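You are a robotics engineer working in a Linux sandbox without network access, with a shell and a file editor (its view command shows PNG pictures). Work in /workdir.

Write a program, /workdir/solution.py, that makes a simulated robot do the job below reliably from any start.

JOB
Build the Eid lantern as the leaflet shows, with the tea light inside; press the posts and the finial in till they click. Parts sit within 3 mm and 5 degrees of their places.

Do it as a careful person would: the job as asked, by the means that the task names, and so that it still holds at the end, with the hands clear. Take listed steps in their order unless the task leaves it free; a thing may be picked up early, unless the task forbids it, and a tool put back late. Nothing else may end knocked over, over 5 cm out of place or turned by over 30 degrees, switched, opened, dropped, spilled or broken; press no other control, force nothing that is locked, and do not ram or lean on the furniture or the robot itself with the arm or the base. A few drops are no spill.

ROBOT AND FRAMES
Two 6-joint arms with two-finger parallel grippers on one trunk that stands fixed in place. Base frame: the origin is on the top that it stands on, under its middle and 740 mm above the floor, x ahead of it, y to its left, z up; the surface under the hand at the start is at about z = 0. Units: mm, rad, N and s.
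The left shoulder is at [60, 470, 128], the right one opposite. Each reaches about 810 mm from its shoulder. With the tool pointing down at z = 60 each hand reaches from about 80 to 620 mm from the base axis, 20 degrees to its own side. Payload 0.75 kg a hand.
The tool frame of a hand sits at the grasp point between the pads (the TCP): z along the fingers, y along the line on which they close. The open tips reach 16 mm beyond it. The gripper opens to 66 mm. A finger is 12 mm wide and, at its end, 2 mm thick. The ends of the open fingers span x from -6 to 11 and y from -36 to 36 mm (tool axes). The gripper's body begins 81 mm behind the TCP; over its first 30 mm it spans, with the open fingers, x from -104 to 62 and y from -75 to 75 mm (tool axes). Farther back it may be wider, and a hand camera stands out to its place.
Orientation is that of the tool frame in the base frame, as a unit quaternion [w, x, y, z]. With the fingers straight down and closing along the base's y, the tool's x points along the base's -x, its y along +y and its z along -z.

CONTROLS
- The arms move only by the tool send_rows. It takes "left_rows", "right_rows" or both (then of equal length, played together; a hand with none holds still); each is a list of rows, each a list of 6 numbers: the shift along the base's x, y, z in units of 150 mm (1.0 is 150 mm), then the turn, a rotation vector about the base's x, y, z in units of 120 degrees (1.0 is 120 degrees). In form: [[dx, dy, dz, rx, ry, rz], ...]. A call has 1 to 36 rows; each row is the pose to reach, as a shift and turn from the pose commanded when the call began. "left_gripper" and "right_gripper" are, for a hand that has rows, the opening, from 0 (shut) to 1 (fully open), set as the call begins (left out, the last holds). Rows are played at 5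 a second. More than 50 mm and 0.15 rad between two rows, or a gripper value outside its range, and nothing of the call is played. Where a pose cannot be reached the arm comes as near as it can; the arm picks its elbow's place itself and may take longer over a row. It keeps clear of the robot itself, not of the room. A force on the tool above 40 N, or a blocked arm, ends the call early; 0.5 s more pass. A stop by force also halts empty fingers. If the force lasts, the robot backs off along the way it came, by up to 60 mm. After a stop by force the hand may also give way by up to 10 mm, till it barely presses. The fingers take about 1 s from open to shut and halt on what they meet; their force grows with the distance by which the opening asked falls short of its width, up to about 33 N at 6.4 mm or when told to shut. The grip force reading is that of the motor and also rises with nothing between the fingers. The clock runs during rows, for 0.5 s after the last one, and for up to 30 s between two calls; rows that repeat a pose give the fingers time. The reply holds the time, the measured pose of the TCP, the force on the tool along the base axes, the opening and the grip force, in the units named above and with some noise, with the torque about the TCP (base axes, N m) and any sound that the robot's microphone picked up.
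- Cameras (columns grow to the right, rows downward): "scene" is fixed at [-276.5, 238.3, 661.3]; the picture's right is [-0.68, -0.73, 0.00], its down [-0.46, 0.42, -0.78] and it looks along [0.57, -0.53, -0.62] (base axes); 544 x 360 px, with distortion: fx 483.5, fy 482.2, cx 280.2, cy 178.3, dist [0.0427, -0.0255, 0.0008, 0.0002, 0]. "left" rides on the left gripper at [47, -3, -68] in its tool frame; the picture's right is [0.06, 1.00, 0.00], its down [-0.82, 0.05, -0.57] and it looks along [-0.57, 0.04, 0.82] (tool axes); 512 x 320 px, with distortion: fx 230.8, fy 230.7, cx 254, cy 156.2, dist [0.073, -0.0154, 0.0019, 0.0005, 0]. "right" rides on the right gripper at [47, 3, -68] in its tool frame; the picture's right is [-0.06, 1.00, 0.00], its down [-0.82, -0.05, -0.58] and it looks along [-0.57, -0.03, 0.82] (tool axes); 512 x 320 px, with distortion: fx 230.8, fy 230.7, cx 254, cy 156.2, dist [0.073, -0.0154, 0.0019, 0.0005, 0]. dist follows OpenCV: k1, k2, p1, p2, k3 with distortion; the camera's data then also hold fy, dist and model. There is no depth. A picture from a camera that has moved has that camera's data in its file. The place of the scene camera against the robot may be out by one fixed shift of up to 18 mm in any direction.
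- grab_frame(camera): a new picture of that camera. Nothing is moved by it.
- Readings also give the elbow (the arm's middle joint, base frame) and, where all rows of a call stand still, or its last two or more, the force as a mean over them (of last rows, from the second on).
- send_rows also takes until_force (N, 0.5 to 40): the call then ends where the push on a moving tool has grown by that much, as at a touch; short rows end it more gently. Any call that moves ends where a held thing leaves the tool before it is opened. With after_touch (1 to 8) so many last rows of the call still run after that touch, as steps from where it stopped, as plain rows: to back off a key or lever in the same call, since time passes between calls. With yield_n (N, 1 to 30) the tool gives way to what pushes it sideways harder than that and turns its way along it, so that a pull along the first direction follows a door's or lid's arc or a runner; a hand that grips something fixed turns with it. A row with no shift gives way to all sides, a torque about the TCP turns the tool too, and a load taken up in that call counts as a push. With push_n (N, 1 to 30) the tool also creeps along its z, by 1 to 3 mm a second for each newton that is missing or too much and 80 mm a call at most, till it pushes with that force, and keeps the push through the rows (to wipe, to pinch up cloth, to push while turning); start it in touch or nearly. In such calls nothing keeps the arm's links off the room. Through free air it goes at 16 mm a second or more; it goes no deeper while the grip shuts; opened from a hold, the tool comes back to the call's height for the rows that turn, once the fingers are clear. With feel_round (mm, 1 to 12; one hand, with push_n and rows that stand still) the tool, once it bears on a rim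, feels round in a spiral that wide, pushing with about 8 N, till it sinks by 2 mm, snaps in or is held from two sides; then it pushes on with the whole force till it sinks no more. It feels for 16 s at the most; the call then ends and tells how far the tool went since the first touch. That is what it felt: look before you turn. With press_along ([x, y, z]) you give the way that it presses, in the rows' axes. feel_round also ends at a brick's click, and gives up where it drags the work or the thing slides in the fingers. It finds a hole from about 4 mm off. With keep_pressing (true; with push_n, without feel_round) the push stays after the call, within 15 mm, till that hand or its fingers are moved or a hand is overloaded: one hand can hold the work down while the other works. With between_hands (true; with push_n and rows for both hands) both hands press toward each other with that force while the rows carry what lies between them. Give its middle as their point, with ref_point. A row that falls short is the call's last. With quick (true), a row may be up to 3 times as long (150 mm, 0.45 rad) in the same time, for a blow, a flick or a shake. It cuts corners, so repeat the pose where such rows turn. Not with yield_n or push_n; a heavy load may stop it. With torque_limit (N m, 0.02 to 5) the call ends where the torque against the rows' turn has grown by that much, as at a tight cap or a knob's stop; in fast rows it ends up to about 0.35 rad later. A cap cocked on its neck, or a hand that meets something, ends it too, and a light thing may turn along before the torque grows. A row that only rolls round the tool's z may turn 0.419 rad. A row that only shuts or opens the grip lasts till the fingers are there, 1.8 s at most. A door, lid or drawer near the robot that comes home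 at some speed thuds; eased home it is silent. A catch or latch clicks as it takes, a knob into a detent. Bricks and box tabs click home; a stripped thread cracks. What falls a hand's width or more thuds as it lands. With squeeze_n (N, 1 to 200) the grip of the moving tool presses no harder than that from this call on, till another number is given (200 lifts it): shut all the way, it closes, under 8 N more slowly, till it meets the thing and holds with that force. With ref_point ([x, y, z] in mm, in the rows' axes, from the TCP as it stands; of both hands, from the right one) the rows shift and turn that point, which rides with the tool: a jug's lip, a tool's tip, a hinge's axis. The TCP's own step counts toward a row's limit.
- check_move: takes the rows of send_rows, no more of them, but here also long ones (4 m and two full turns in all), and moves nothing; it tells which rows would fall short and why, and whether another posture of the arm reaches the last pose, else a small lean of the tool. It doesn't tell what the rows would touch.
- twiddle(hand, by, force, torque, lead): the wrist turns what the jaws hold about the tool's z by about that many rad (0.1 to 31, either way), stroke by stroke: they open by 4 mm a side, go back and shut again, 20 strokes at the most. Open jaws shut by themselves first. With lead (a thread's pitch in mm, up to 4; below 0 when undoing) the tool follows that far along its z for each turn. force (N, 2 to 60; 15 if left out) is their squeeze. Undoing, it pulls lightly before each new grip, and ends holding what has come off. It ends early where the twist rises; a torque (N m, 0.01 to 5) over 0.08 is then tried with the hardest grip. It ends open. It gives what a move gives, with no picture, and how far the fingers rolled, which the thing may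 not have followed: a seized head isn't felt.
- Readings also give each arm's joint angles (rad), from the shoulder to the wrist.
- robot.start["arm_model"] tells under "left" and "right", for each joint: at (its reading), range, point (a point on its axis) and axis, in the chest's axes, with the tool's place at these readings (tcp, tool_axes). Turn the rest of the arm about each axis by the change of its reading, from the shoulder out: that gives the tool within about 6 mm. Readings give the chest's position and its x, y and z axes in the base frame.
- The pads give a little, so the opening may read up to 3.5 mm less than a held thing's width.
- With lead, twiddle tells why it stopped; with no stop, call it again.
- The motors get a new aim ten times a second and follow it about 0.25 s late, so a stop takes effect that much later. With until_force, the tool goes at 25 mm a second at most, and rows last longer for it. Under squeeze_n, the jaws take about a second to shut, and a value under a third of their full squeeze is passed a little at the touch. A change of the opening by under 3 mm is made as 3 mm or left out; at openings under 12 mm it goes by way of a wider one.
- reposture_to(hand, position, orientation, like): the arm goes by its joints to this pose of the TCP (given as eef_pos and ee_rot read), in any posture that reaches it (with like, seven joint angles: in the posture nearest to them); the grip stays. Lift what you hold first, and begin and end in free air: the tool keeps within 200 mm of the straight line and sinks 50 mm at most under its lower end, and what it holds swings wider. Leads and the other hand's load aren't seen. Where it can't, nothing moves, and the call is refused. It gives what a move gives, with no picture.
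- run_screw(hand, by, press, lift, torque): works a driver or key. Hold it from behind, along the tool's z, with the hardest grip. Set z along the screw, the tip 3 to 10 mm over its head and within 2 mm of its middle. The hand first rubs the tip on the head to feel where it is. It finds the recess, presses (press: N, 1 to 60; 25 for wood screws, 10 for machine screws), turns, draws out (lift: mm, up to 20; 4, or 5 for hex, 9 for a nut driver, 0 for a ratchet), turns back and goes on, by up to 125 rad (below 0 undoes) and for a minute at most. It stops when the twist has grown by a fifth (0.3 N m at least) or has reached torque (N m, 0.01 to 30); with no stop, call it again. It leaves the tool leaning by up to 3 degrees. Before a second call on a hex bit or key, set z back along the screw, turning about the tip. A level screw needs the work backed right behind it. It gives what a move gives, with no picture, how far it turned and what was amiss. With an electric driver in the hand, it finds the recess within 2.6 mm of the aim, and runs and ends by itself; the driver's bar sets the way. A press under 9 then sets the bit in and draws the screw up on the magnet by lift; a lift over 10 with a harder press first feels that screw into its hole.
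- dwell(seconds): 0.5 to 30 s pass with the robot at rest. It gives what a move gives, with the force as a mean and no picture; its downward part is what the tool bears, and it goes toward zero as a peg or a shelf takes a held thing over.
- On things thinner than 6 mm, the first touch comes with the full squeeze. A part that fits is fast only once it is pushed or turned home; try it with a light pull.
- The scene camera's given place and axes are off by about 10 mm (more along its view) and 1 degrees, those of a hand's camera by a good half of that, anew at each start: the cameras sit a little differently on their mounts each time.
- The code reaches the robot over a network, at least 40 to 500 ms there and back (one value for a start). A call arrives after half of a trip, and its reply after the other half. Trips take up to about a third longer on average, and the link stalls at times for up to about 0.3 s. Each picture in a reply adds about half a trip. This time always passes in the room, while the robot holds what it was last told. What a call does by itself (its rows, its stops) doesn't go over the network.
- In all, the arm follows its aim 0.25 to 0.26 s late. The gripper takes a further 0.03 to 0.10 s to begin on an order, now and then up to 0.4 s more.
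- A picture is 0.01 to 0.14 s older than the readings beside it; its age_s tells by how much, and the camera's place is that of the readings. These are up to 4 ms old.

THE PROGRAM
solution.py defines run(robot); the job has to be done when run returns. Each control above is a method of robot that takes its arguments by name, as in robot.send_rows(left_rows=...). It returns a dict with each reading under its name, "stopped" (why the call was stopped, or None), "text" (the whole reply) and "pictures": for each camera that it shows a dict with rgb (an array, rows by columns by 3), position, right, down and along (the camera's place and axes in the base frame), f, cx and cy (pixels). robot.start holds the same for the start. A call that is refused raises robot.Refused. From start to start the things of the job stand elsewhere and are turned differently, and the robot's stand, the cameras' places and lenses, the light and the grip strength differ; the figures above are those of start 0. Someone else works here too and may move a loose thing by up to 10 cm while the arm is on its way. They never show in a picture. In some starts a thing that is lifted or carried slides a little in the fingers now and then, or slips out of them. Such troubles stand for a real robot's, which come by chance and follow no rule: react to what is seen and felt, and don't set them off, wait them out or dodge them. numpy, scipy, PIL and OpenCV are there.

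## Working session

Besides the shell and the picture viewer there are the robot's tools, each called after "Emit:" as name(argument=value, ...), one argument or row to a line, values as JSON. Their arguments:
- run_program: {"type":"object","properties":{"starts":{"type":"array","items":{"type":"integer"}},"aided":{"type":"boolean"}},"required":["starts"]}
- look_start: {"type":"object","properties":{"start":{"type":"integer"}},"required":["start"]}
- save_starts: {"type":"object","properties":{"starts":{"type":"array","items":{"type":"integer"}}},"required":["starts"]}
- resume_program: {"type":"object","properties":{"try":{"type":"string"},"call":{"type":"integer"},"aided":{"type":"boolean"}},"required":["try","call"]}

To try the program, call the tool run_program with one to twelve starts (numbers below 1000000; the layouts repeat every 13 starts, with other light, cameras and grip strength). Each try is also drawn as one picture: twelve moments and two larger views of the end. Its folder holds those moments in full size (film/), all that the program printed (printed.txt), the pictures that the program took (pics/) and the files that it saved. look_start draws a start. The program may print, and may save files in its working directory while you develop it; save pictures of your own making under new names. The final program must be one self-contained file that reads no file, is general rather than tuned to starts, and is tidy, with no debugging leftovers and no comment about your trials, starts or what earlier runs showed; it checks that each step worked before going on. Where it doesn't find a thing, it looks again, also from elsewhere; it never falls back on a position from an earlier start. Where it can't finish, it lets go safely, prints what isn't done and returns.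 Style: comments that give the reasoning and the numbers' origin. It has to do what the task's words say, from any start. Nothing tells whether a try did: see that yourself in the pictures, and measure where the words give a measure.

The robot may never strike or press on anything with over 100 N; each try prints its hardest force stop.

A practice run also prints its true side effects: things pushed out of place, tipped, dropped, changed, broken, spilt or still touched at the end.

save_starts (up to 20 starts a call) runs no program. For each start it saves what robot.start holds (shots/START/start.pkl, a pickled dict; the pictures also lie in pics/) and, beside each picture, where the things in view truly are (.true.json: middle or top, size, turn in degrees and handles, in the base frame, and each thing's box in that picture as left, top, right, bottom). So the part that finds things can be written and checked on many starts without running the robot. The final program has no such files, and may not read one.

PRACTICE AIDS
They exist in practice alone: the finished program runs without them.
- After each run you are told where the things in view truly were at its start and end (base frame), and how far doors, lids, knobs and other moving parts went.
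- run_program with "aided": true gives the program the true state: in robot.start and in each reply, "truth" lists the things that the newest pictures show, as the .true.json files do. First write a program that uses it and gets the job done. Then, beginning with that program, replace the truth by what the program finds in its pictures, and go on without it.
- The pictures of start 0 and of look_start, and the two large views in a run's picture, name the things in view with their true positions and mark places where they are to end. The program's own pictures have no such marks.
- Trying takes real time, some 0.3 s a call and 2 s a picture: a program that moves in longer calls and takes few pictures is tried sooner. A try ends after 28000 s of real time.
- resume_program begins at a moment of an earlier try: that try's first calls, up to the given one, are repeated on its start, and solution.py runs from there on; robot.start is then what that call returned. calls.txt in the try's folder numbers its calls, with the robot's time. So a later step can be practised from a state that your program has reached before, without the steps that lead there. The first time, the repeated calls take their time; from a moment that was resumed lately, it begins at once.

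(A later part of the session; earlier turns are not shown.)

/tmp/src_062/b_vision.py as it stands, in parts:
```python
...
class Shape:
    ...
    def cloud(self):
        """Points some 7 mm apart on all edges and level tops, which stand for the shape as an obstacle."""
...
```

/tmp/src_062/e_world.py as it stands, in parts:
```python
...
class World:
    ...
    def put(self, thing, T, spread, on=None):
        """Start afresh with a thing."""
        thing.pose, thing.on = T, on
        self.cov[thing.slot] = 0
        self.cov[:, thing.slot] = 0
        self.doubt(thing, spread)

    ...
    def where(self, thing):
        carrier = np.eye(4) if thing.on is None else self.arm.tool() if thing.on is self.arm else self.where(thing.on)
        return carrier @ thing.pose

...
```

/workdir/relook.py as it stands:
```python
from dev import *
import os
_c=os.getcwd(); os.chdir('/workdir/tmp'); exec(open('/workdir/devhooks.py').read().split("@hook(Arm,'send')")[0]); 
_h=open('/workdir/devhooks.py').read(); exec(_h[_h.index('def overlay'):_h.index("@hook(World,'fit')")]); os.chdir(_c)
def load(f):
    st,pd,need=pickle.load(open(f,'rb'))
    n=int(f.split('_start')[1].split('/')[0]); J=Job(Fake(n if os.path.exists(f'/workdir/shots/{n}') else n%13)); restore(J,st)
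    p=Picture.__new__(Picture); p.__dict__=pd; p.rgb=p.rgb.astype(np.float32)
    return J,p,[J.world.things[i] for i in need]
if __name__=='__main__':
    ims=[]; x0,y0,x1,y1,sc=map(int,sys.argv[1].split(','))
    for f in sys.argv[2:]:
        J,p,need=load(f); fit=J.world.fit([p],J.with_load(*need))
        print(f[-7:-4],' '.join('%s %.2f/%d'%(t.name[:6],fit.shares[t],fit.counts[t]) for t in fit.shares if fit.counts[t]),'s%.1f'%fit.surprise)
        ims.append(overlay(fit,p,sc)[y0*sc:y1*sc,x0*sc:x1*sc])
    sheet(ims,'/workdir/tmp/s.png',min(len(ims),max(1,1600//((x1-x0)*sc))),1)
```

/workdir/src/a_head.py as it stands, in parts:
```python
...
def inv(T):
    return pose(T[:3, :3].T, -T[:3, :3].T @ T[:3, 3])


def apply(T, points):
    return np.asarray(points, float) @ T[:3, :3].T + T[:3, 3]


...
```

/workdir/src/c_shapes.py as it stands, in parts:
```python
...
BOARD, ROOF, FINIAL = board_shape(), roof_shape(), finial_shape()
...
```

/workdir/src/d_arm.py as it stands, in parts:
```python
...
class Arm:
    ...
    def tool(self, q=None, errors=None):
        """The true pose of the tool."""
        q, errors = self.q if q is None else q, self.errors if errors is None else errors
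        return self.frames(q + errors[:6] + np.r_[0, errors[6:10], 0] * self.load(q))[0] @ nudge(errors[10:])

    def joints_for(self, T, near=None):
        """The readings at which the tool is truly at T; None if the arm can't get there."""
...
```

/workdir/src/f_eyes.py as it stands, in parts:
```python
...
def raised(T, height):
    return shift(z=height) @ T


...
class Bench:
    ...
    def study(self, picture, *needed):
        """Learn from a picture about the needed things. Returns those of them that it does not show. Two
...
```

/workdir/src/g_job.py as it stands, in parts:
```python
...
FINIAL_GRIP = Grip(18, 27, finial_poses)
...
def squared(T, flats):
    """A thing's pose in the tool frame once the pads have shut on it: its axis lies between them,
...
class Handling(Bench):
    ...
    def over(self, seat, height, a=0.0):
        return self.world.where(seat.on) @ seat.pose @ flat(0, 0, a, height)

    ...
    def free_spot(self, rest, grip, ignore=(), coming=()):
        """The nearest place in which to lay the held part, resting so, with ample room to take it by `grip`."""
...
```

Emit:
run_program(
  starts=[43,212,225,238],
)

```text
start 43: the program ran to its end; ended at 89 s after 60 calls; force stops 0; side effects: none; picture: runs/073_start43/film.png
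truly, at the start (base frame, mm): lantern base middle [281.0, -191.0, 11.0], turned 177.0 degrees; green lantern panel middle [462.0, -46.0, 57.0], turned -96.0 degrees; purple lantern panel middle [428.0, -43.0, 57.0], turned -96.0 degrees; purple lantern panel middle [360.0, -36.0, 57.0], turned -96.0 degrees; green lantern panel middle [394.0, -40.0, 57.0], turned -96.0 degrees; battery tea light middle [349.0, -537.0, 18.0], turned -109.0 degrees; lantern roof middle [376.0, -325.0, 39.0], turned -88.0 degrees; lantern post middle [258.0, 2.0, 65.0], turned -96.0 degrees; lantern post middle [252.0, -54.0, 65.0], turned -96.0 degrees; lantern post middle [312.0, -4.0, 65.0], turned -96.0 degrees; lantern post middle [307.0, -59.0, 65.0], turned -96.0 degrees; crescent finial middle [203.0, -482.0, 9.0], turned 40.0 degrees; green t-shirt middle [304.0, 208.0, 23.0], its own corners (two of the hem, then the upper outer ends) [[215.0, 188.0, 2.0], [285.0, 129.0, 15.0], [359.0, 120.0, 11.0], [269.0, 309.0, 1.0]], the middle of its top edge [411.0, 175.0, 14.0], 24% lying open; lantern parts board middle [325.0, -405.0, 10.0], turned -90.0 degrees; lantern leaflet middle [612.0, -211.0, 133.0], turned -92.0 degrees; lantern parts rack middle [349.0, -35.0, 11.0], turned -96.0 degrees
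truly, at the end (base frame, mm): lantern base middle [281.0, -191.0, 11.0], turned 177.0 degrees; green lantern panel middle [462.0, -46.0, 57.0], turned -96.0 degrees; purple lantern panel middle [428.0, -43.0, 57.0], turned -96.0 degrees; purple lantern panel middle [360.0, -36.0, 57.0], turned -96.0 degrees; green lantern panel middle [394.0, -40.0, 57.0], turned -96.0 degrees; battery tea light middle [349.0, -537.0, 18.0], turned -109.0 degrees; lantern roof middle [376.0, -325.0, 39.0], turned -88.0 degrees; lantern post middle [258.0, 2.0, 65.0], turned -96.0 degrees; lantern post middle [252.0, -54.0, 65.0], turned -96.0 degrees; lantern post middle [312.0, -4.0, 65.0], turned -96.0 degrees; lantern post middle [307.0, -59.0, 65.0], turned -96.0 degrees; crescent finial middle [272.0, -576.0, 9.0], turned 93.0 degrees; lantern parts board middle [325.0, -405.0, 10.0], turned -90.0 degrees; green t-shirt middle [304.0, 208.0, 23.0], its own corners (two of the hem, then the upper outer ends) [[215.0, 188.0, 2.0], [285.0, 129.0, 15.0], [359.0, 120.0, 11.0], [269.0, 309.0, 1.0]], the middle of its top edge [411.0, 175.0, 14.0], 24% lying open
finial at [ 255. -575.    9.] calls 59

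start 212: the program ran to its end; ended at 83 s after 67 calls; force stops 0; side effects: none; picture: runs/073_start212/film.png
truly, at the start (base frame, mm): lantern base middle [281.0, -191.0, 11.0], turned 177.0 degrees; green lantern panel middle [462.0, -46.0, 57.0], turned -96.0 degrees; purple lantern panel middle [428.0, -43.0, 57.0], turned -96.0 degrees; purple lantern panel middle [360.0, -36.0, 57.0], turned -96.0 degrees; green lantern panel middle [394.0, -40.0, 57.0], turned -96.0 degrees; battery tea light middle [349.0, -537.0, 18.0], turned -109.0 degrees; lantern roof middle [376.0, -325.0, 39.0], turned -88.0 degrees; lantern post middle [258.0, 2.0, 65.0], turned -96.0 degrees; lantern post middle [252.0, -54.0, 65.0], turned -96.0 degrees; lantern post middle [312.0, -4.0, 65.0], turned -96.0 degrees; lantern post middle [307.0, -59.0, 65.0], turned -96.0 degrees; crescent finial middle [203.0, -482.0, 9.0], turned 40.0 degrees; lantern parts rack middle [349.0, -35.0, 11.0], turned -96.0 degrees; green t-shirt middle [304.0, 208.0, 23.0], its own corners (two of the hem, then the upper outer ends) [[215.0, 188.0, 2.0], [285.0, 129.0, 15.0], [359.0, 120.0, 11.0], [269.0, 309.0, 1.0]], the middle of its top edge [411.0, 175.0, 14.0], 24% lying open; lantern parts board middle [325.0, -405.0, 10.0], turned -90.0 degrees; lantern leaflet middle [612.0, -211.0, 133.0], turned -92.0 degrees
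truly, at the end (base frame, mm): lantern base middle [281.0, -191.0, 11.0], turned 177.0 degrees; green lantern panel middle [462.0, -46.0, 57.0], turned -96.0 degrees; purple lantern panel middle [428.0, -43.0, 57.0], turned -96.0 degrees; purple lantern panel middle [360.0, -36.0, 57.0], turned -96.0 degrees; green lantern panel middle [394.0, -40.0, 57.0], turned -96.0 degrees; battery tea light middle [349.0, -537.0, 18.0], turned -109.0 degrees; lantern roof middle [376.0, -325.0, 39.0], turned -88.0 degrees; lantern post middle [258.0, 2.0, 65.0], turned -96.0 degrees; lantern post middle [252.0, -54.0, 65.0], turned -96.0 degrees; lantern post middle [312.0, -4.0, 65.0], turned -96.0 degrees; lantern post middle [307.0, -59.0, 65.0], turned -96.0 degrees; crescent finial middle [272.0, -568.0, 9.0], turned 122.0 degrees; lantern parts board middle [325.0, -405.0, 10.0], turned -90.0 degrees; green t-shirt middle [304.0, 208.0, 23.0], its own corners (two of the hem, then the upper outer ends) [[215.0, 188.0, 2.0], [285.0, 129.0, 15.0], [359.0, 120.0, 11.0], [269.0, 309.0, 1.0]], the middle of its top edge [411.0, 175.0, 14.0], 24% lying open
finial at [ 255. -575.    9.] calls 66

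start 225: the program ran to its end; ended at 92 s after 58 calls; force stops 0; side effects: none; picture: runs/073_start225/film.png
truly, at the start (base frame, mm): lantern base middle [281.0, -191.0, 11.0], turned 177.0 degrees; green lantern panel middle [462.0, -46.0, 57.0], turned -96.0 degrees; purple lantern panel middle [428.0, -43.0, 57.0], turned -96.0 degrees; purple lantern panel middle [360.0, -36.0, 57.0], turned -96.0 degrees; green lantern panel middle [394.0, -40.0, 57.0], turned -96.0 degrees; battery tea light middle [349.0, -537.0, 18.0], turned -109.0 degrees; lantern roof middle [376.0, -325.0, 39.0], turned -88.0 degrees; lantern post middle [258.0, 2.0, 65.0], turned -96.0 degrees; lantern post middle [252.0, -54.0, 65.0], turned -96.0 degrees; lantern post middle [312.0, -4.0, 65.0], turned -96.0 degrees; lantern post middle [307.0, -59.0, 65.0], turned -96.0 degrees; crescent finial middle [203.0, -482.0, 9.0], turned 40.0 degrees; lantern parts rack middle [349.0, -35.0, 11.0], turned -96.0 degrees; green t-shirt middle [304.0, 208.0, 23.0], its own corners (two of the hem, then the upper outer ends) [[215.0, 188.0, 2.0], [285.0, 129.0, 15.0], [359.0, 120.0, 11.0], [269.0, 309.0, 1.0]], the middle of its top edge [411.0, 175.0, 14.0], 24% lying open; lantern parts board middle [325.0, -405.0, 10.0], turned -90.0 degrees; lantern leaflet middle [612.0, -211.0, 133.0], turned -92.0 degrees
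truly, at the end (base frame, mm): lantern base middle [281.0, -191.0, 11.0], turned 177.0 degrees; green lantern panel middle [462.0, -46.0, 57.0], turned -96.0 degrees; purple lantern panel middle [428.0, -43.0, 57.0], turned -96.0 degrees; purple lantern panel middle [360.0, -36.0, 57.0], turned -96.0 degrees; green lantern panel middle [394.0, -40.0, 57.0], turned -96.0 degrees; battery tea light middle [349.0, -537.0, 18.0], turned -109.0 degrees; lantern roof middle [376.0, -324.0, 39.0], turned -88.0 degrees; lantern post middle [258.0, 2.0, 65.0], turned -96.0 degrees; lantern post middle [252.0, -54.0, 65.0], turned -96.0 degrees; lantern post middle [312.0, -4.0, 65.0], turned -96.0 degrees; lantern post middle [307.0, -59.0, 65.0], turned -96.0 degrees; crescent finial middle [273.0, -575.0, 9.0], turned 91.0 degrees; lantern parts board middle [325.0, -405.0, 10.0], turned -90.0 degrees; green t-shirt middle [304.0, 208.0, 23.0], its own corners (two of the hem, then the upper outer ends) [[215.0, 188.0, 2.0], [285.0, 129.0, 15.0], [359.0, 120.0, 11.0], [269.0, 309.0, 1.0]], the middle of its top edge [411.0, 175.0, 14.0], 24% lying open
finial at [ 255. -575.    9.] calls 57

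start 238: the program ran to its end; ended at 80 s after 66 calls; force stops 0; side effects: none; picture: runs/073_start238/film.png
truly, at the start (base frame, mm): lantern base middle [281.0, -191.0, 11.0], turned 177.0 degrees; green lantern panel middle [462.0, -46.0, 57.0], turned -96.0 degrees; purple lantern panel middle [428.0, -43.0, 57.0], turned -96.0 degrees; purple lantern panel middle [360.0, -36.0, 57.0], turned -96.0 degrees; green lantern panel middle [394.0, -40.0, 57.0], turned -96.0 degrees; battery tea light middle [349.0, -537.0, 18.0], turned -109.0 degrees; lantern roof middle [376.0, -325.0, 39.0], turned -88.0 degrees; lantern post middle [258.0, 2.0, 65.0], turned -96.0 degrees; lantern post middle [252.0, -54.0, 65.0], turned -96.0 degrees; lantern post middle [312.0, -4.0, 65.0], turned -96.0 degrees; lantern post middle [307.0, -59.0, 65.0], turned -96.0 degrees; crescent finial middle [203.0, -482.0, 9.0], turned 40.0 degrees; lantern parts rack middle [349.0, -35.0, 11.0], turned -96.0 degrees; green t-shirt middle [304.0, 208.0, 23.0], its own corners (two of the hem, then the upper outer ends) [[215.0, 188.0, 2.0], [285.0, 129.0, 15.0], [359.0, 120.0, 11.0], [269.0, 309.0, 1.0]], the middle of its top edge [411.0, 175.0, 14.0], 24% lying open; lantern parts board middle [325.0, -405.0, 10.0], turned -90.0 degrees; lantern leaflet middle [612.0, -211.0, 133.0], turned -92.0 degrees
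truly, at the end (base frame, mm): lantern base middle [281.0, -191.0, 11.0], turned 177.0 degrees; green lantern panel middle [462.0, -46.0, 57.0], turned -96.0 degrees; purple lantern panel middle [428.0, -43.0, 57.0], turned -96.0 degrees; purple lantern panel middle [360.0, -36.0, 57.0], turned -96.0 degrees; green lantern panel middle [394.0, -40.0, 57.0], turned -96.0 degrees; battery tea light middle [349.0, -537.0, 18.0], turned -109.0 degrees; lantern roof middle [376.0, -324.0, 39.0], turned -88.0 degrees; lantern post middle [258.0, 2.0, 65.0], turned -96.0 degrees; lantern post middle [252.0, -54.0, 65.0], turned -96.0 degrees; lantern post middle [312.0, -4.0, 65.0], turned -96.0 degrees; lantern post middle [307.0, -59.0, 65.0], turned -96.0 degrees; crescent finial middle [271.0, -565.0, 9.0], turned 121.0 degrees; lantern parts board middle [325.0, -405.0, 10.0], turned -90.0 degrees; green t-shirt middle [304.0, 208.0, 23.0], its own corners (two of the hem, then the upper outer ends) [[215.0, 188.0, 2.0], [285.0, 129.0, 15.0], [359.0, 120.0, 11.0], [269.0, 309.0, 1.0]], the middle of its top edge [411.0, 175.0, 14.0], 24% lying open
finial at [ 255. -575.    9.] calls 65
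```

```bash
cd /workdir && grep "^joint" runs/073_start43/log.txt | tr '\n' ';'; echo; for d in runs/073_start*; do echo "=== $d $(grep -c ask $d/log.txt) asks"; sed -n '10,$p' $d/log.txt | grep -v "ask\|^joint\|look\|travel" | cut -c1-110 | sed -n '1,/held/p' | head -24; done
```

```text
joint 5 2.9 False;joint 5 2.93 False;joint 5 2.95 False;joint 5 2.97 False;joint 5 3.0 False;joint 5 3.03 False;joint 5 -2.9 False;joint 5 -2.95 False;joint 5 -2.97 False;joint 5 -3.0 False;joint 4 2.05 False;joint 4 2.1 False;joint 4 2.12 False;joint 4 2.16 False;
=== runs/073_start212 32 asks
   grip for finial 1 [ 190.92 -475.21    7.96]
 34   42.1 straight tool [ 211.5 -504.6   33.9] F [-0.1 -0.6  1. ] o30.9  
 36   43.5 straight tool [ 211.  -504.3   23. ] F [ 0.2 -0.1  1.6] o30.9  
 37   44.5 inch     tool [ 211.5 -503.1   19.3] F [-0.1 -1.1  1.4] o30.9  
 38   45.5 inch     tool [ 211.4 -503.9   16.9] F [ 0.1 -0.6  4.3] o30.9  
 39   46.4 inch     tool [ 211.5 -503.4   16.1] F [-1.9 -3.  20. ] o30.6  
 40   47.6 relax    tool [ 211.5 -503.4   16.5] F [-0.4 -1.9  5.9] o30.9  
 41   49.4 grip     tool [ 212.4 -504.2   16.1] F [ 0.6 -0.8  2.5] o22.2  
 42   51.5 straight held [ -70.64 -286.3    40.49] [ 82.33 -41.3  -32.14] F [-0.3 -0.3 -2.5] o22.2  
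=== runs/073_start225 23 asks
   grip for finial 1 [ 189.93 -474.39    8.36]
 36   57.1 straight tool [ 211.3 -503.1   33.5] F [-0.1 -1.   1. ] o31.0  
 38   59.1 straight tool [ 212.9 -503.1   24.5] F [ 0.8 -0.3  0.4] o31.0  
 39   60.5 inch     tool [ 212.1 -502.5   21. ] F [ 0.2 -0.2  1.5] o31.0  
 40   61.9 inch     tool [ 211.3 -502.    17.8] F [-0.7 -0.2  1.7] o31.0  
 41   63.2 inch     tool [ 211.3 -501.6   17.1] F [-2.1 -3.6 19. ] o30.7  
 42   64.8 relax    tool [ 211.3 -501.4   17.3] F [-0.4 -2.   7.7] o30.7  
 43   66.9 grip     tool [ 211.8 -501.5   17.2] F [ 0.2 -0.2  1.8] o22.4  
 44   69.3 straight held [ -72.47 -284.09   40.46] [ 82.83 -40.99 -32.15] F [ 0.1  0.  -1.3] o22.4  
=== runs/073_start238 32 asks
   grip for finial 1 [ 190.38 -475.15    7.42]
 34   47.3 straight tool [ 213.2 -504.5   30.7] F [ 0.2 -0.2  1.8] o31.0  
 36   48.9 straight tool [ 212.8 -503.8   20.3] F [ 0.8 -0.9  1.1] o31.0  
 37   50.0 inch     tool [ 212.1 -503.8   17.4] F [ 1.1 -1.3  6. ] o31.0  
 38   51.1 inch     tool [ 212.2 -504.    16.4] F [-0.8 -3.1 19.5] o30.6  
 39   52.5 relax    tool [ 212.2 -503.8   16.6] F [-2.3 -0.9  9. ] o30.8  
 40   54.4 grip     tool [ 212.8 -504.2   16.1] F [-0.1 -0.1  2.2] o22.4  
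 41   56.6 straight held [ -74.04 -284.49   36.35] [ 83.64 -42.68 -32.31] F [-0.6 -0.3 -2.5] o22.4  
=== runs/073_start43 23 asks
   grip for finial 1 [ 190.3  -474.54    9.02]
 36   39.5 straight tool [ 213.  -503.7   34.5] F [ 0.5 -0.8 -0.2] o30.9  
 38   40.6 straight tool [ 213.8 -504.2   25.2] F [0.4 0.2 1.8] o30.9  
 39   41.6 inch     tool [ 211.5 -502.5   22. ] F [ 1.3 -0.1  1.1] o30.9  
 40   42.6 inch     tool [ 211.7 -502.7   18.1] F [1.4 0.  2.1] o30.9  
 41   43.5 inch     tool [ 211.9 -502.2   17.4] F [-1.  -3.6 13.7] o30.6  
 42   44.7 relax    tool [ 211.8 -502.1   17.5] F [ 0.  -1.6  6. ] o30.9  
 43   46.5 grip     tool [ 212.3 -502.    17.4] F [ 0.4 -0.2  1.6] o22.5  
 44   48.5 straight held [ -73.11 -284.68   40.01] [ 83.17 -41.08 -31.93] F [ 0.8 -0.2 -2.1] o22.5  
```

```bash
cd /workdir && grep -n "" runs/072_start43/calls.txt | sed -n '108,114p' | cut -c1-420; ls runs/072_start43 | head -30; grep -h "refused" runs/0[3-7]*/log.txt runs/0[3-7]*/printed.txt | head -5
```

```text
108:108 152.0 s send_rows
109:109 153.8 s send_rows
110:110 153.9 s grab_frame
111:111 156.7 s check_move
112:112 157.4 s check_move
113:113 158.1 s check_move
114:114 158.9 s check_move
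calls.txt
film
film.png
fit_012.jpg
fit_031.jpg
fit_033.jpg
fit_044.jpg
fit_046.jpg
fit_059.jpg
fit_064.jpg
fit_066.jpg
fit_084.jpg
fit_086.jpg
fit_094.jpg
fit_101.jpg
fit_103.jpg
fit_145.jpg
log.txt
look_031.pkl
look_033.pkl
look_044.pkl
look_046.pkl
look_059.pkl
look_064.pkl
look_066.pkl
look_084.pkl
look_086.pkl
look_094.pkl
look_101.pkl
look_103.pkl
```

```bash
cd /workdir && cat > t_j6.py <<'E'
from relook import *
J,p,need=load('/workdir/runs/072_start43/look_103.pkl'); J.study(p,J.finial)
arm=J.arm
T=arm.tool(); T[:3,3]=(201.4,-485,17.2); arm.q=arm.joints_for(T)
J.world.put(J.finial,squared(inv(arm.tool())@J.world.where(J.finial),False),J.IN_GRIP,arm); J.held=J.finial
arm.q=arm.joints_for(raised(T,22)); arm.opening=16.2; print('q',arm.q)
def balks(path,passing=0):
    P=np.array(path); print(len(P),passing,'end',P[-1],arm.tool(P[-1])[:3,3].round(),'max step',abs(np.diff(P,axis=0)).max(0)); return False
arm.balks=balks
order=list(J.seats); earlier=[t for t in order[:-1]]; coming=[apply(J.over(J.seats[t],0),t.shape.cloud()) for t in earlier]
print(J.free_spot(FINIAL.rest,FINIAL_GRIP,earlier,coming))
E
python3 t_j6.py
```

```text
q [ 0.01 -0.29  2.58 -0.05  1.11 -1.29]
11 8 end [-0.14  0.14  2.3  -0.34  1.17  2.68] [ 260. -566.   17.] max step [0.07 0.23 0.32 0.04 0.1  0.48]
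11 8 end [-0.14  0.14  2.3  -0.34  1.17  2.68] [ 260. -566.   17.] max step [0.07 0.23 0.32 0.04 0.1  0.48]
11 8 end [-0.14  0.14  2.3  -0.34  1.17  2.68] [ 260. -566.   17.] max step [0.07 0.23 0.32 0.04 0.1  0.48]
11 8 end [-0.14  0.14  2.3  -0.34  1.17  2.68] [ 260. -566.   17.] max step [0.07 0.23 0.32 0.04 0.1  0.48]
11 8 end [-0.14  0.14  2.3  -0.34  1.17  2.68] [ 260. -566.   17.] max step [0.07 0.23 0.32 0.04 0.1  0.48]
11 8 end [-0.14  0.14  2.3  -0.34  1.17  2.68] [ 260. -566.   17.] max step [0.07 0.23 0.32 0.04 0.1  0.48]
11 8 end [-0.14  0.14  2.3  -0.34  1.17  2.68] [ 260. -566.   17.] max step [0.07 0.23 0.32 0.04 0.1  0.48]
11 8 end [-0.14  0.14  2.3  -0.34  1.17  2.68] [ 260. -566.   17.] max step [0.07 0.23 0.32 0.04 0.1  0.48]
11 8 end [-0.14  0.14  2.3  -0.34  1.17  2.68] [ 260. -566.   17.] max step [0.07 0.23 0.32 0.04 0.1  0.48]
11 8 end [-0.14  0.14  2.3  -0.34  1.17  2.68] [ 260. -566.   17.] max step [0.07 0.23 0.32 0.04 0.1  0.48]
11 8 end [-0.14  0.14  2.3  -0.34  1.17  2.68] [ 260. -566.   17.] max step [0.07 0.23 0.32 0.04 0.1  0.48]
29 0 end [-0.47 -0.41  2.66  0.04  0.6   2.09] [ 259. -570.   43.] max step [0.03 0.04 0.03 0.01 0.07 0.23]
11 8 end [-0.47 -0.34  2.72  0.05  0.47  2.08] [ 254. -567.   18.] max step [0.06 0.32 0.25 0.01 0.17 0.42]
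[[  -0.53    0.03    0.85  255.  ]
 [   0.85    0.02    0.53 -575.  ]
 [   0.      1.     -0.03    9.4 ]
 [   0.      0.      0.      1.  ]]
```

```bash
cd /workdir && ls && cat build.sh && wc -l src/*.py && awk 'length>120 {print FILENAME": "FNR}' src/*.py
```

```text
__pycache__
build.sh
dev.py
devhooks.py
ed.py
ev.sh
geofit.py
kin.py
layouts.py
m_base.py
m_common.py
m_finger.py
m_joint.py
m_joint2.py
m_joint3.py
m_joint4.py
m_kin.py
m_lag.py
m_rack.py
m_roof.py
mc.py
mc2.py
pics
pix.py
plot.py
relook.py
res.sh
runs
selfcol.py
selfcol2.py
selfcol3.py
sheet.py
shots
slides.py
sol_mod.py
solution.py
src
start0
t1.py
t10.py
t11.py
t12.py
t13.py
t14.py
t15.py
t16.py
t17.py
t2.py
t3.py
t4.py
t5.py
t6.py
t7.py
t8.py
t9.py
t_click.py
t_cover.py
t_d.py
t_dir.py
t_err.py
t_f2.py
t_f3.py
t_f4.py
t_f5.py
t_fall.py
t_fin.py
t_fin2.py
t_find.py
t_fs.py
t_guard.py
t_j6.py
t_lean.py
t_mount.py
t_mount2.py
t_mount3.py
t_p.py
t_p2.py
t_rim.py
t_rim2.py
t_rough.py
t_sh.py
t_sl.py
t_stand.py
t_stand2.py
t_tl.py
t_tl2.py
t_up.py
t_wall.py
t_wall2.py
t_wall3.py
t_wall4.py
tmp
x_all.py
x_ask.py
x_check.py
x_drop.py
x_fall.py
x_fg.py
x_fin.py
x_joint.py
x_only.py
x_pan.py
x_pdrop.py
x_pdrop2.py
x_pfall.py
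x_pop.py
x_posts.py
x_press.py
x_res.py
x_roof.py
x_roof2.py
x_room.py
x_room2.py
x_survey.py
x_t.py
x_tea.py
#!/bin/bash
# build.sh [experiment file]: with a file, a development build; without, the final program
cd /workdir
if [ -n "$1" ]; then cat src/*.py devhooks.py "$@" > solution.py; else cat src/*.py > solution.py; fi
python3 -m py_compile solution.py && wc -l solution.py
    89 src/a_head.py
   368 src/b_vision.py
   155 src/c_shapes.py
   325 src/d_arm.py
   202 src/e_world.py
   383 src/f_eyes.py
   668 src/g_job.py
  2190 total
src/g_job.py: 524
```

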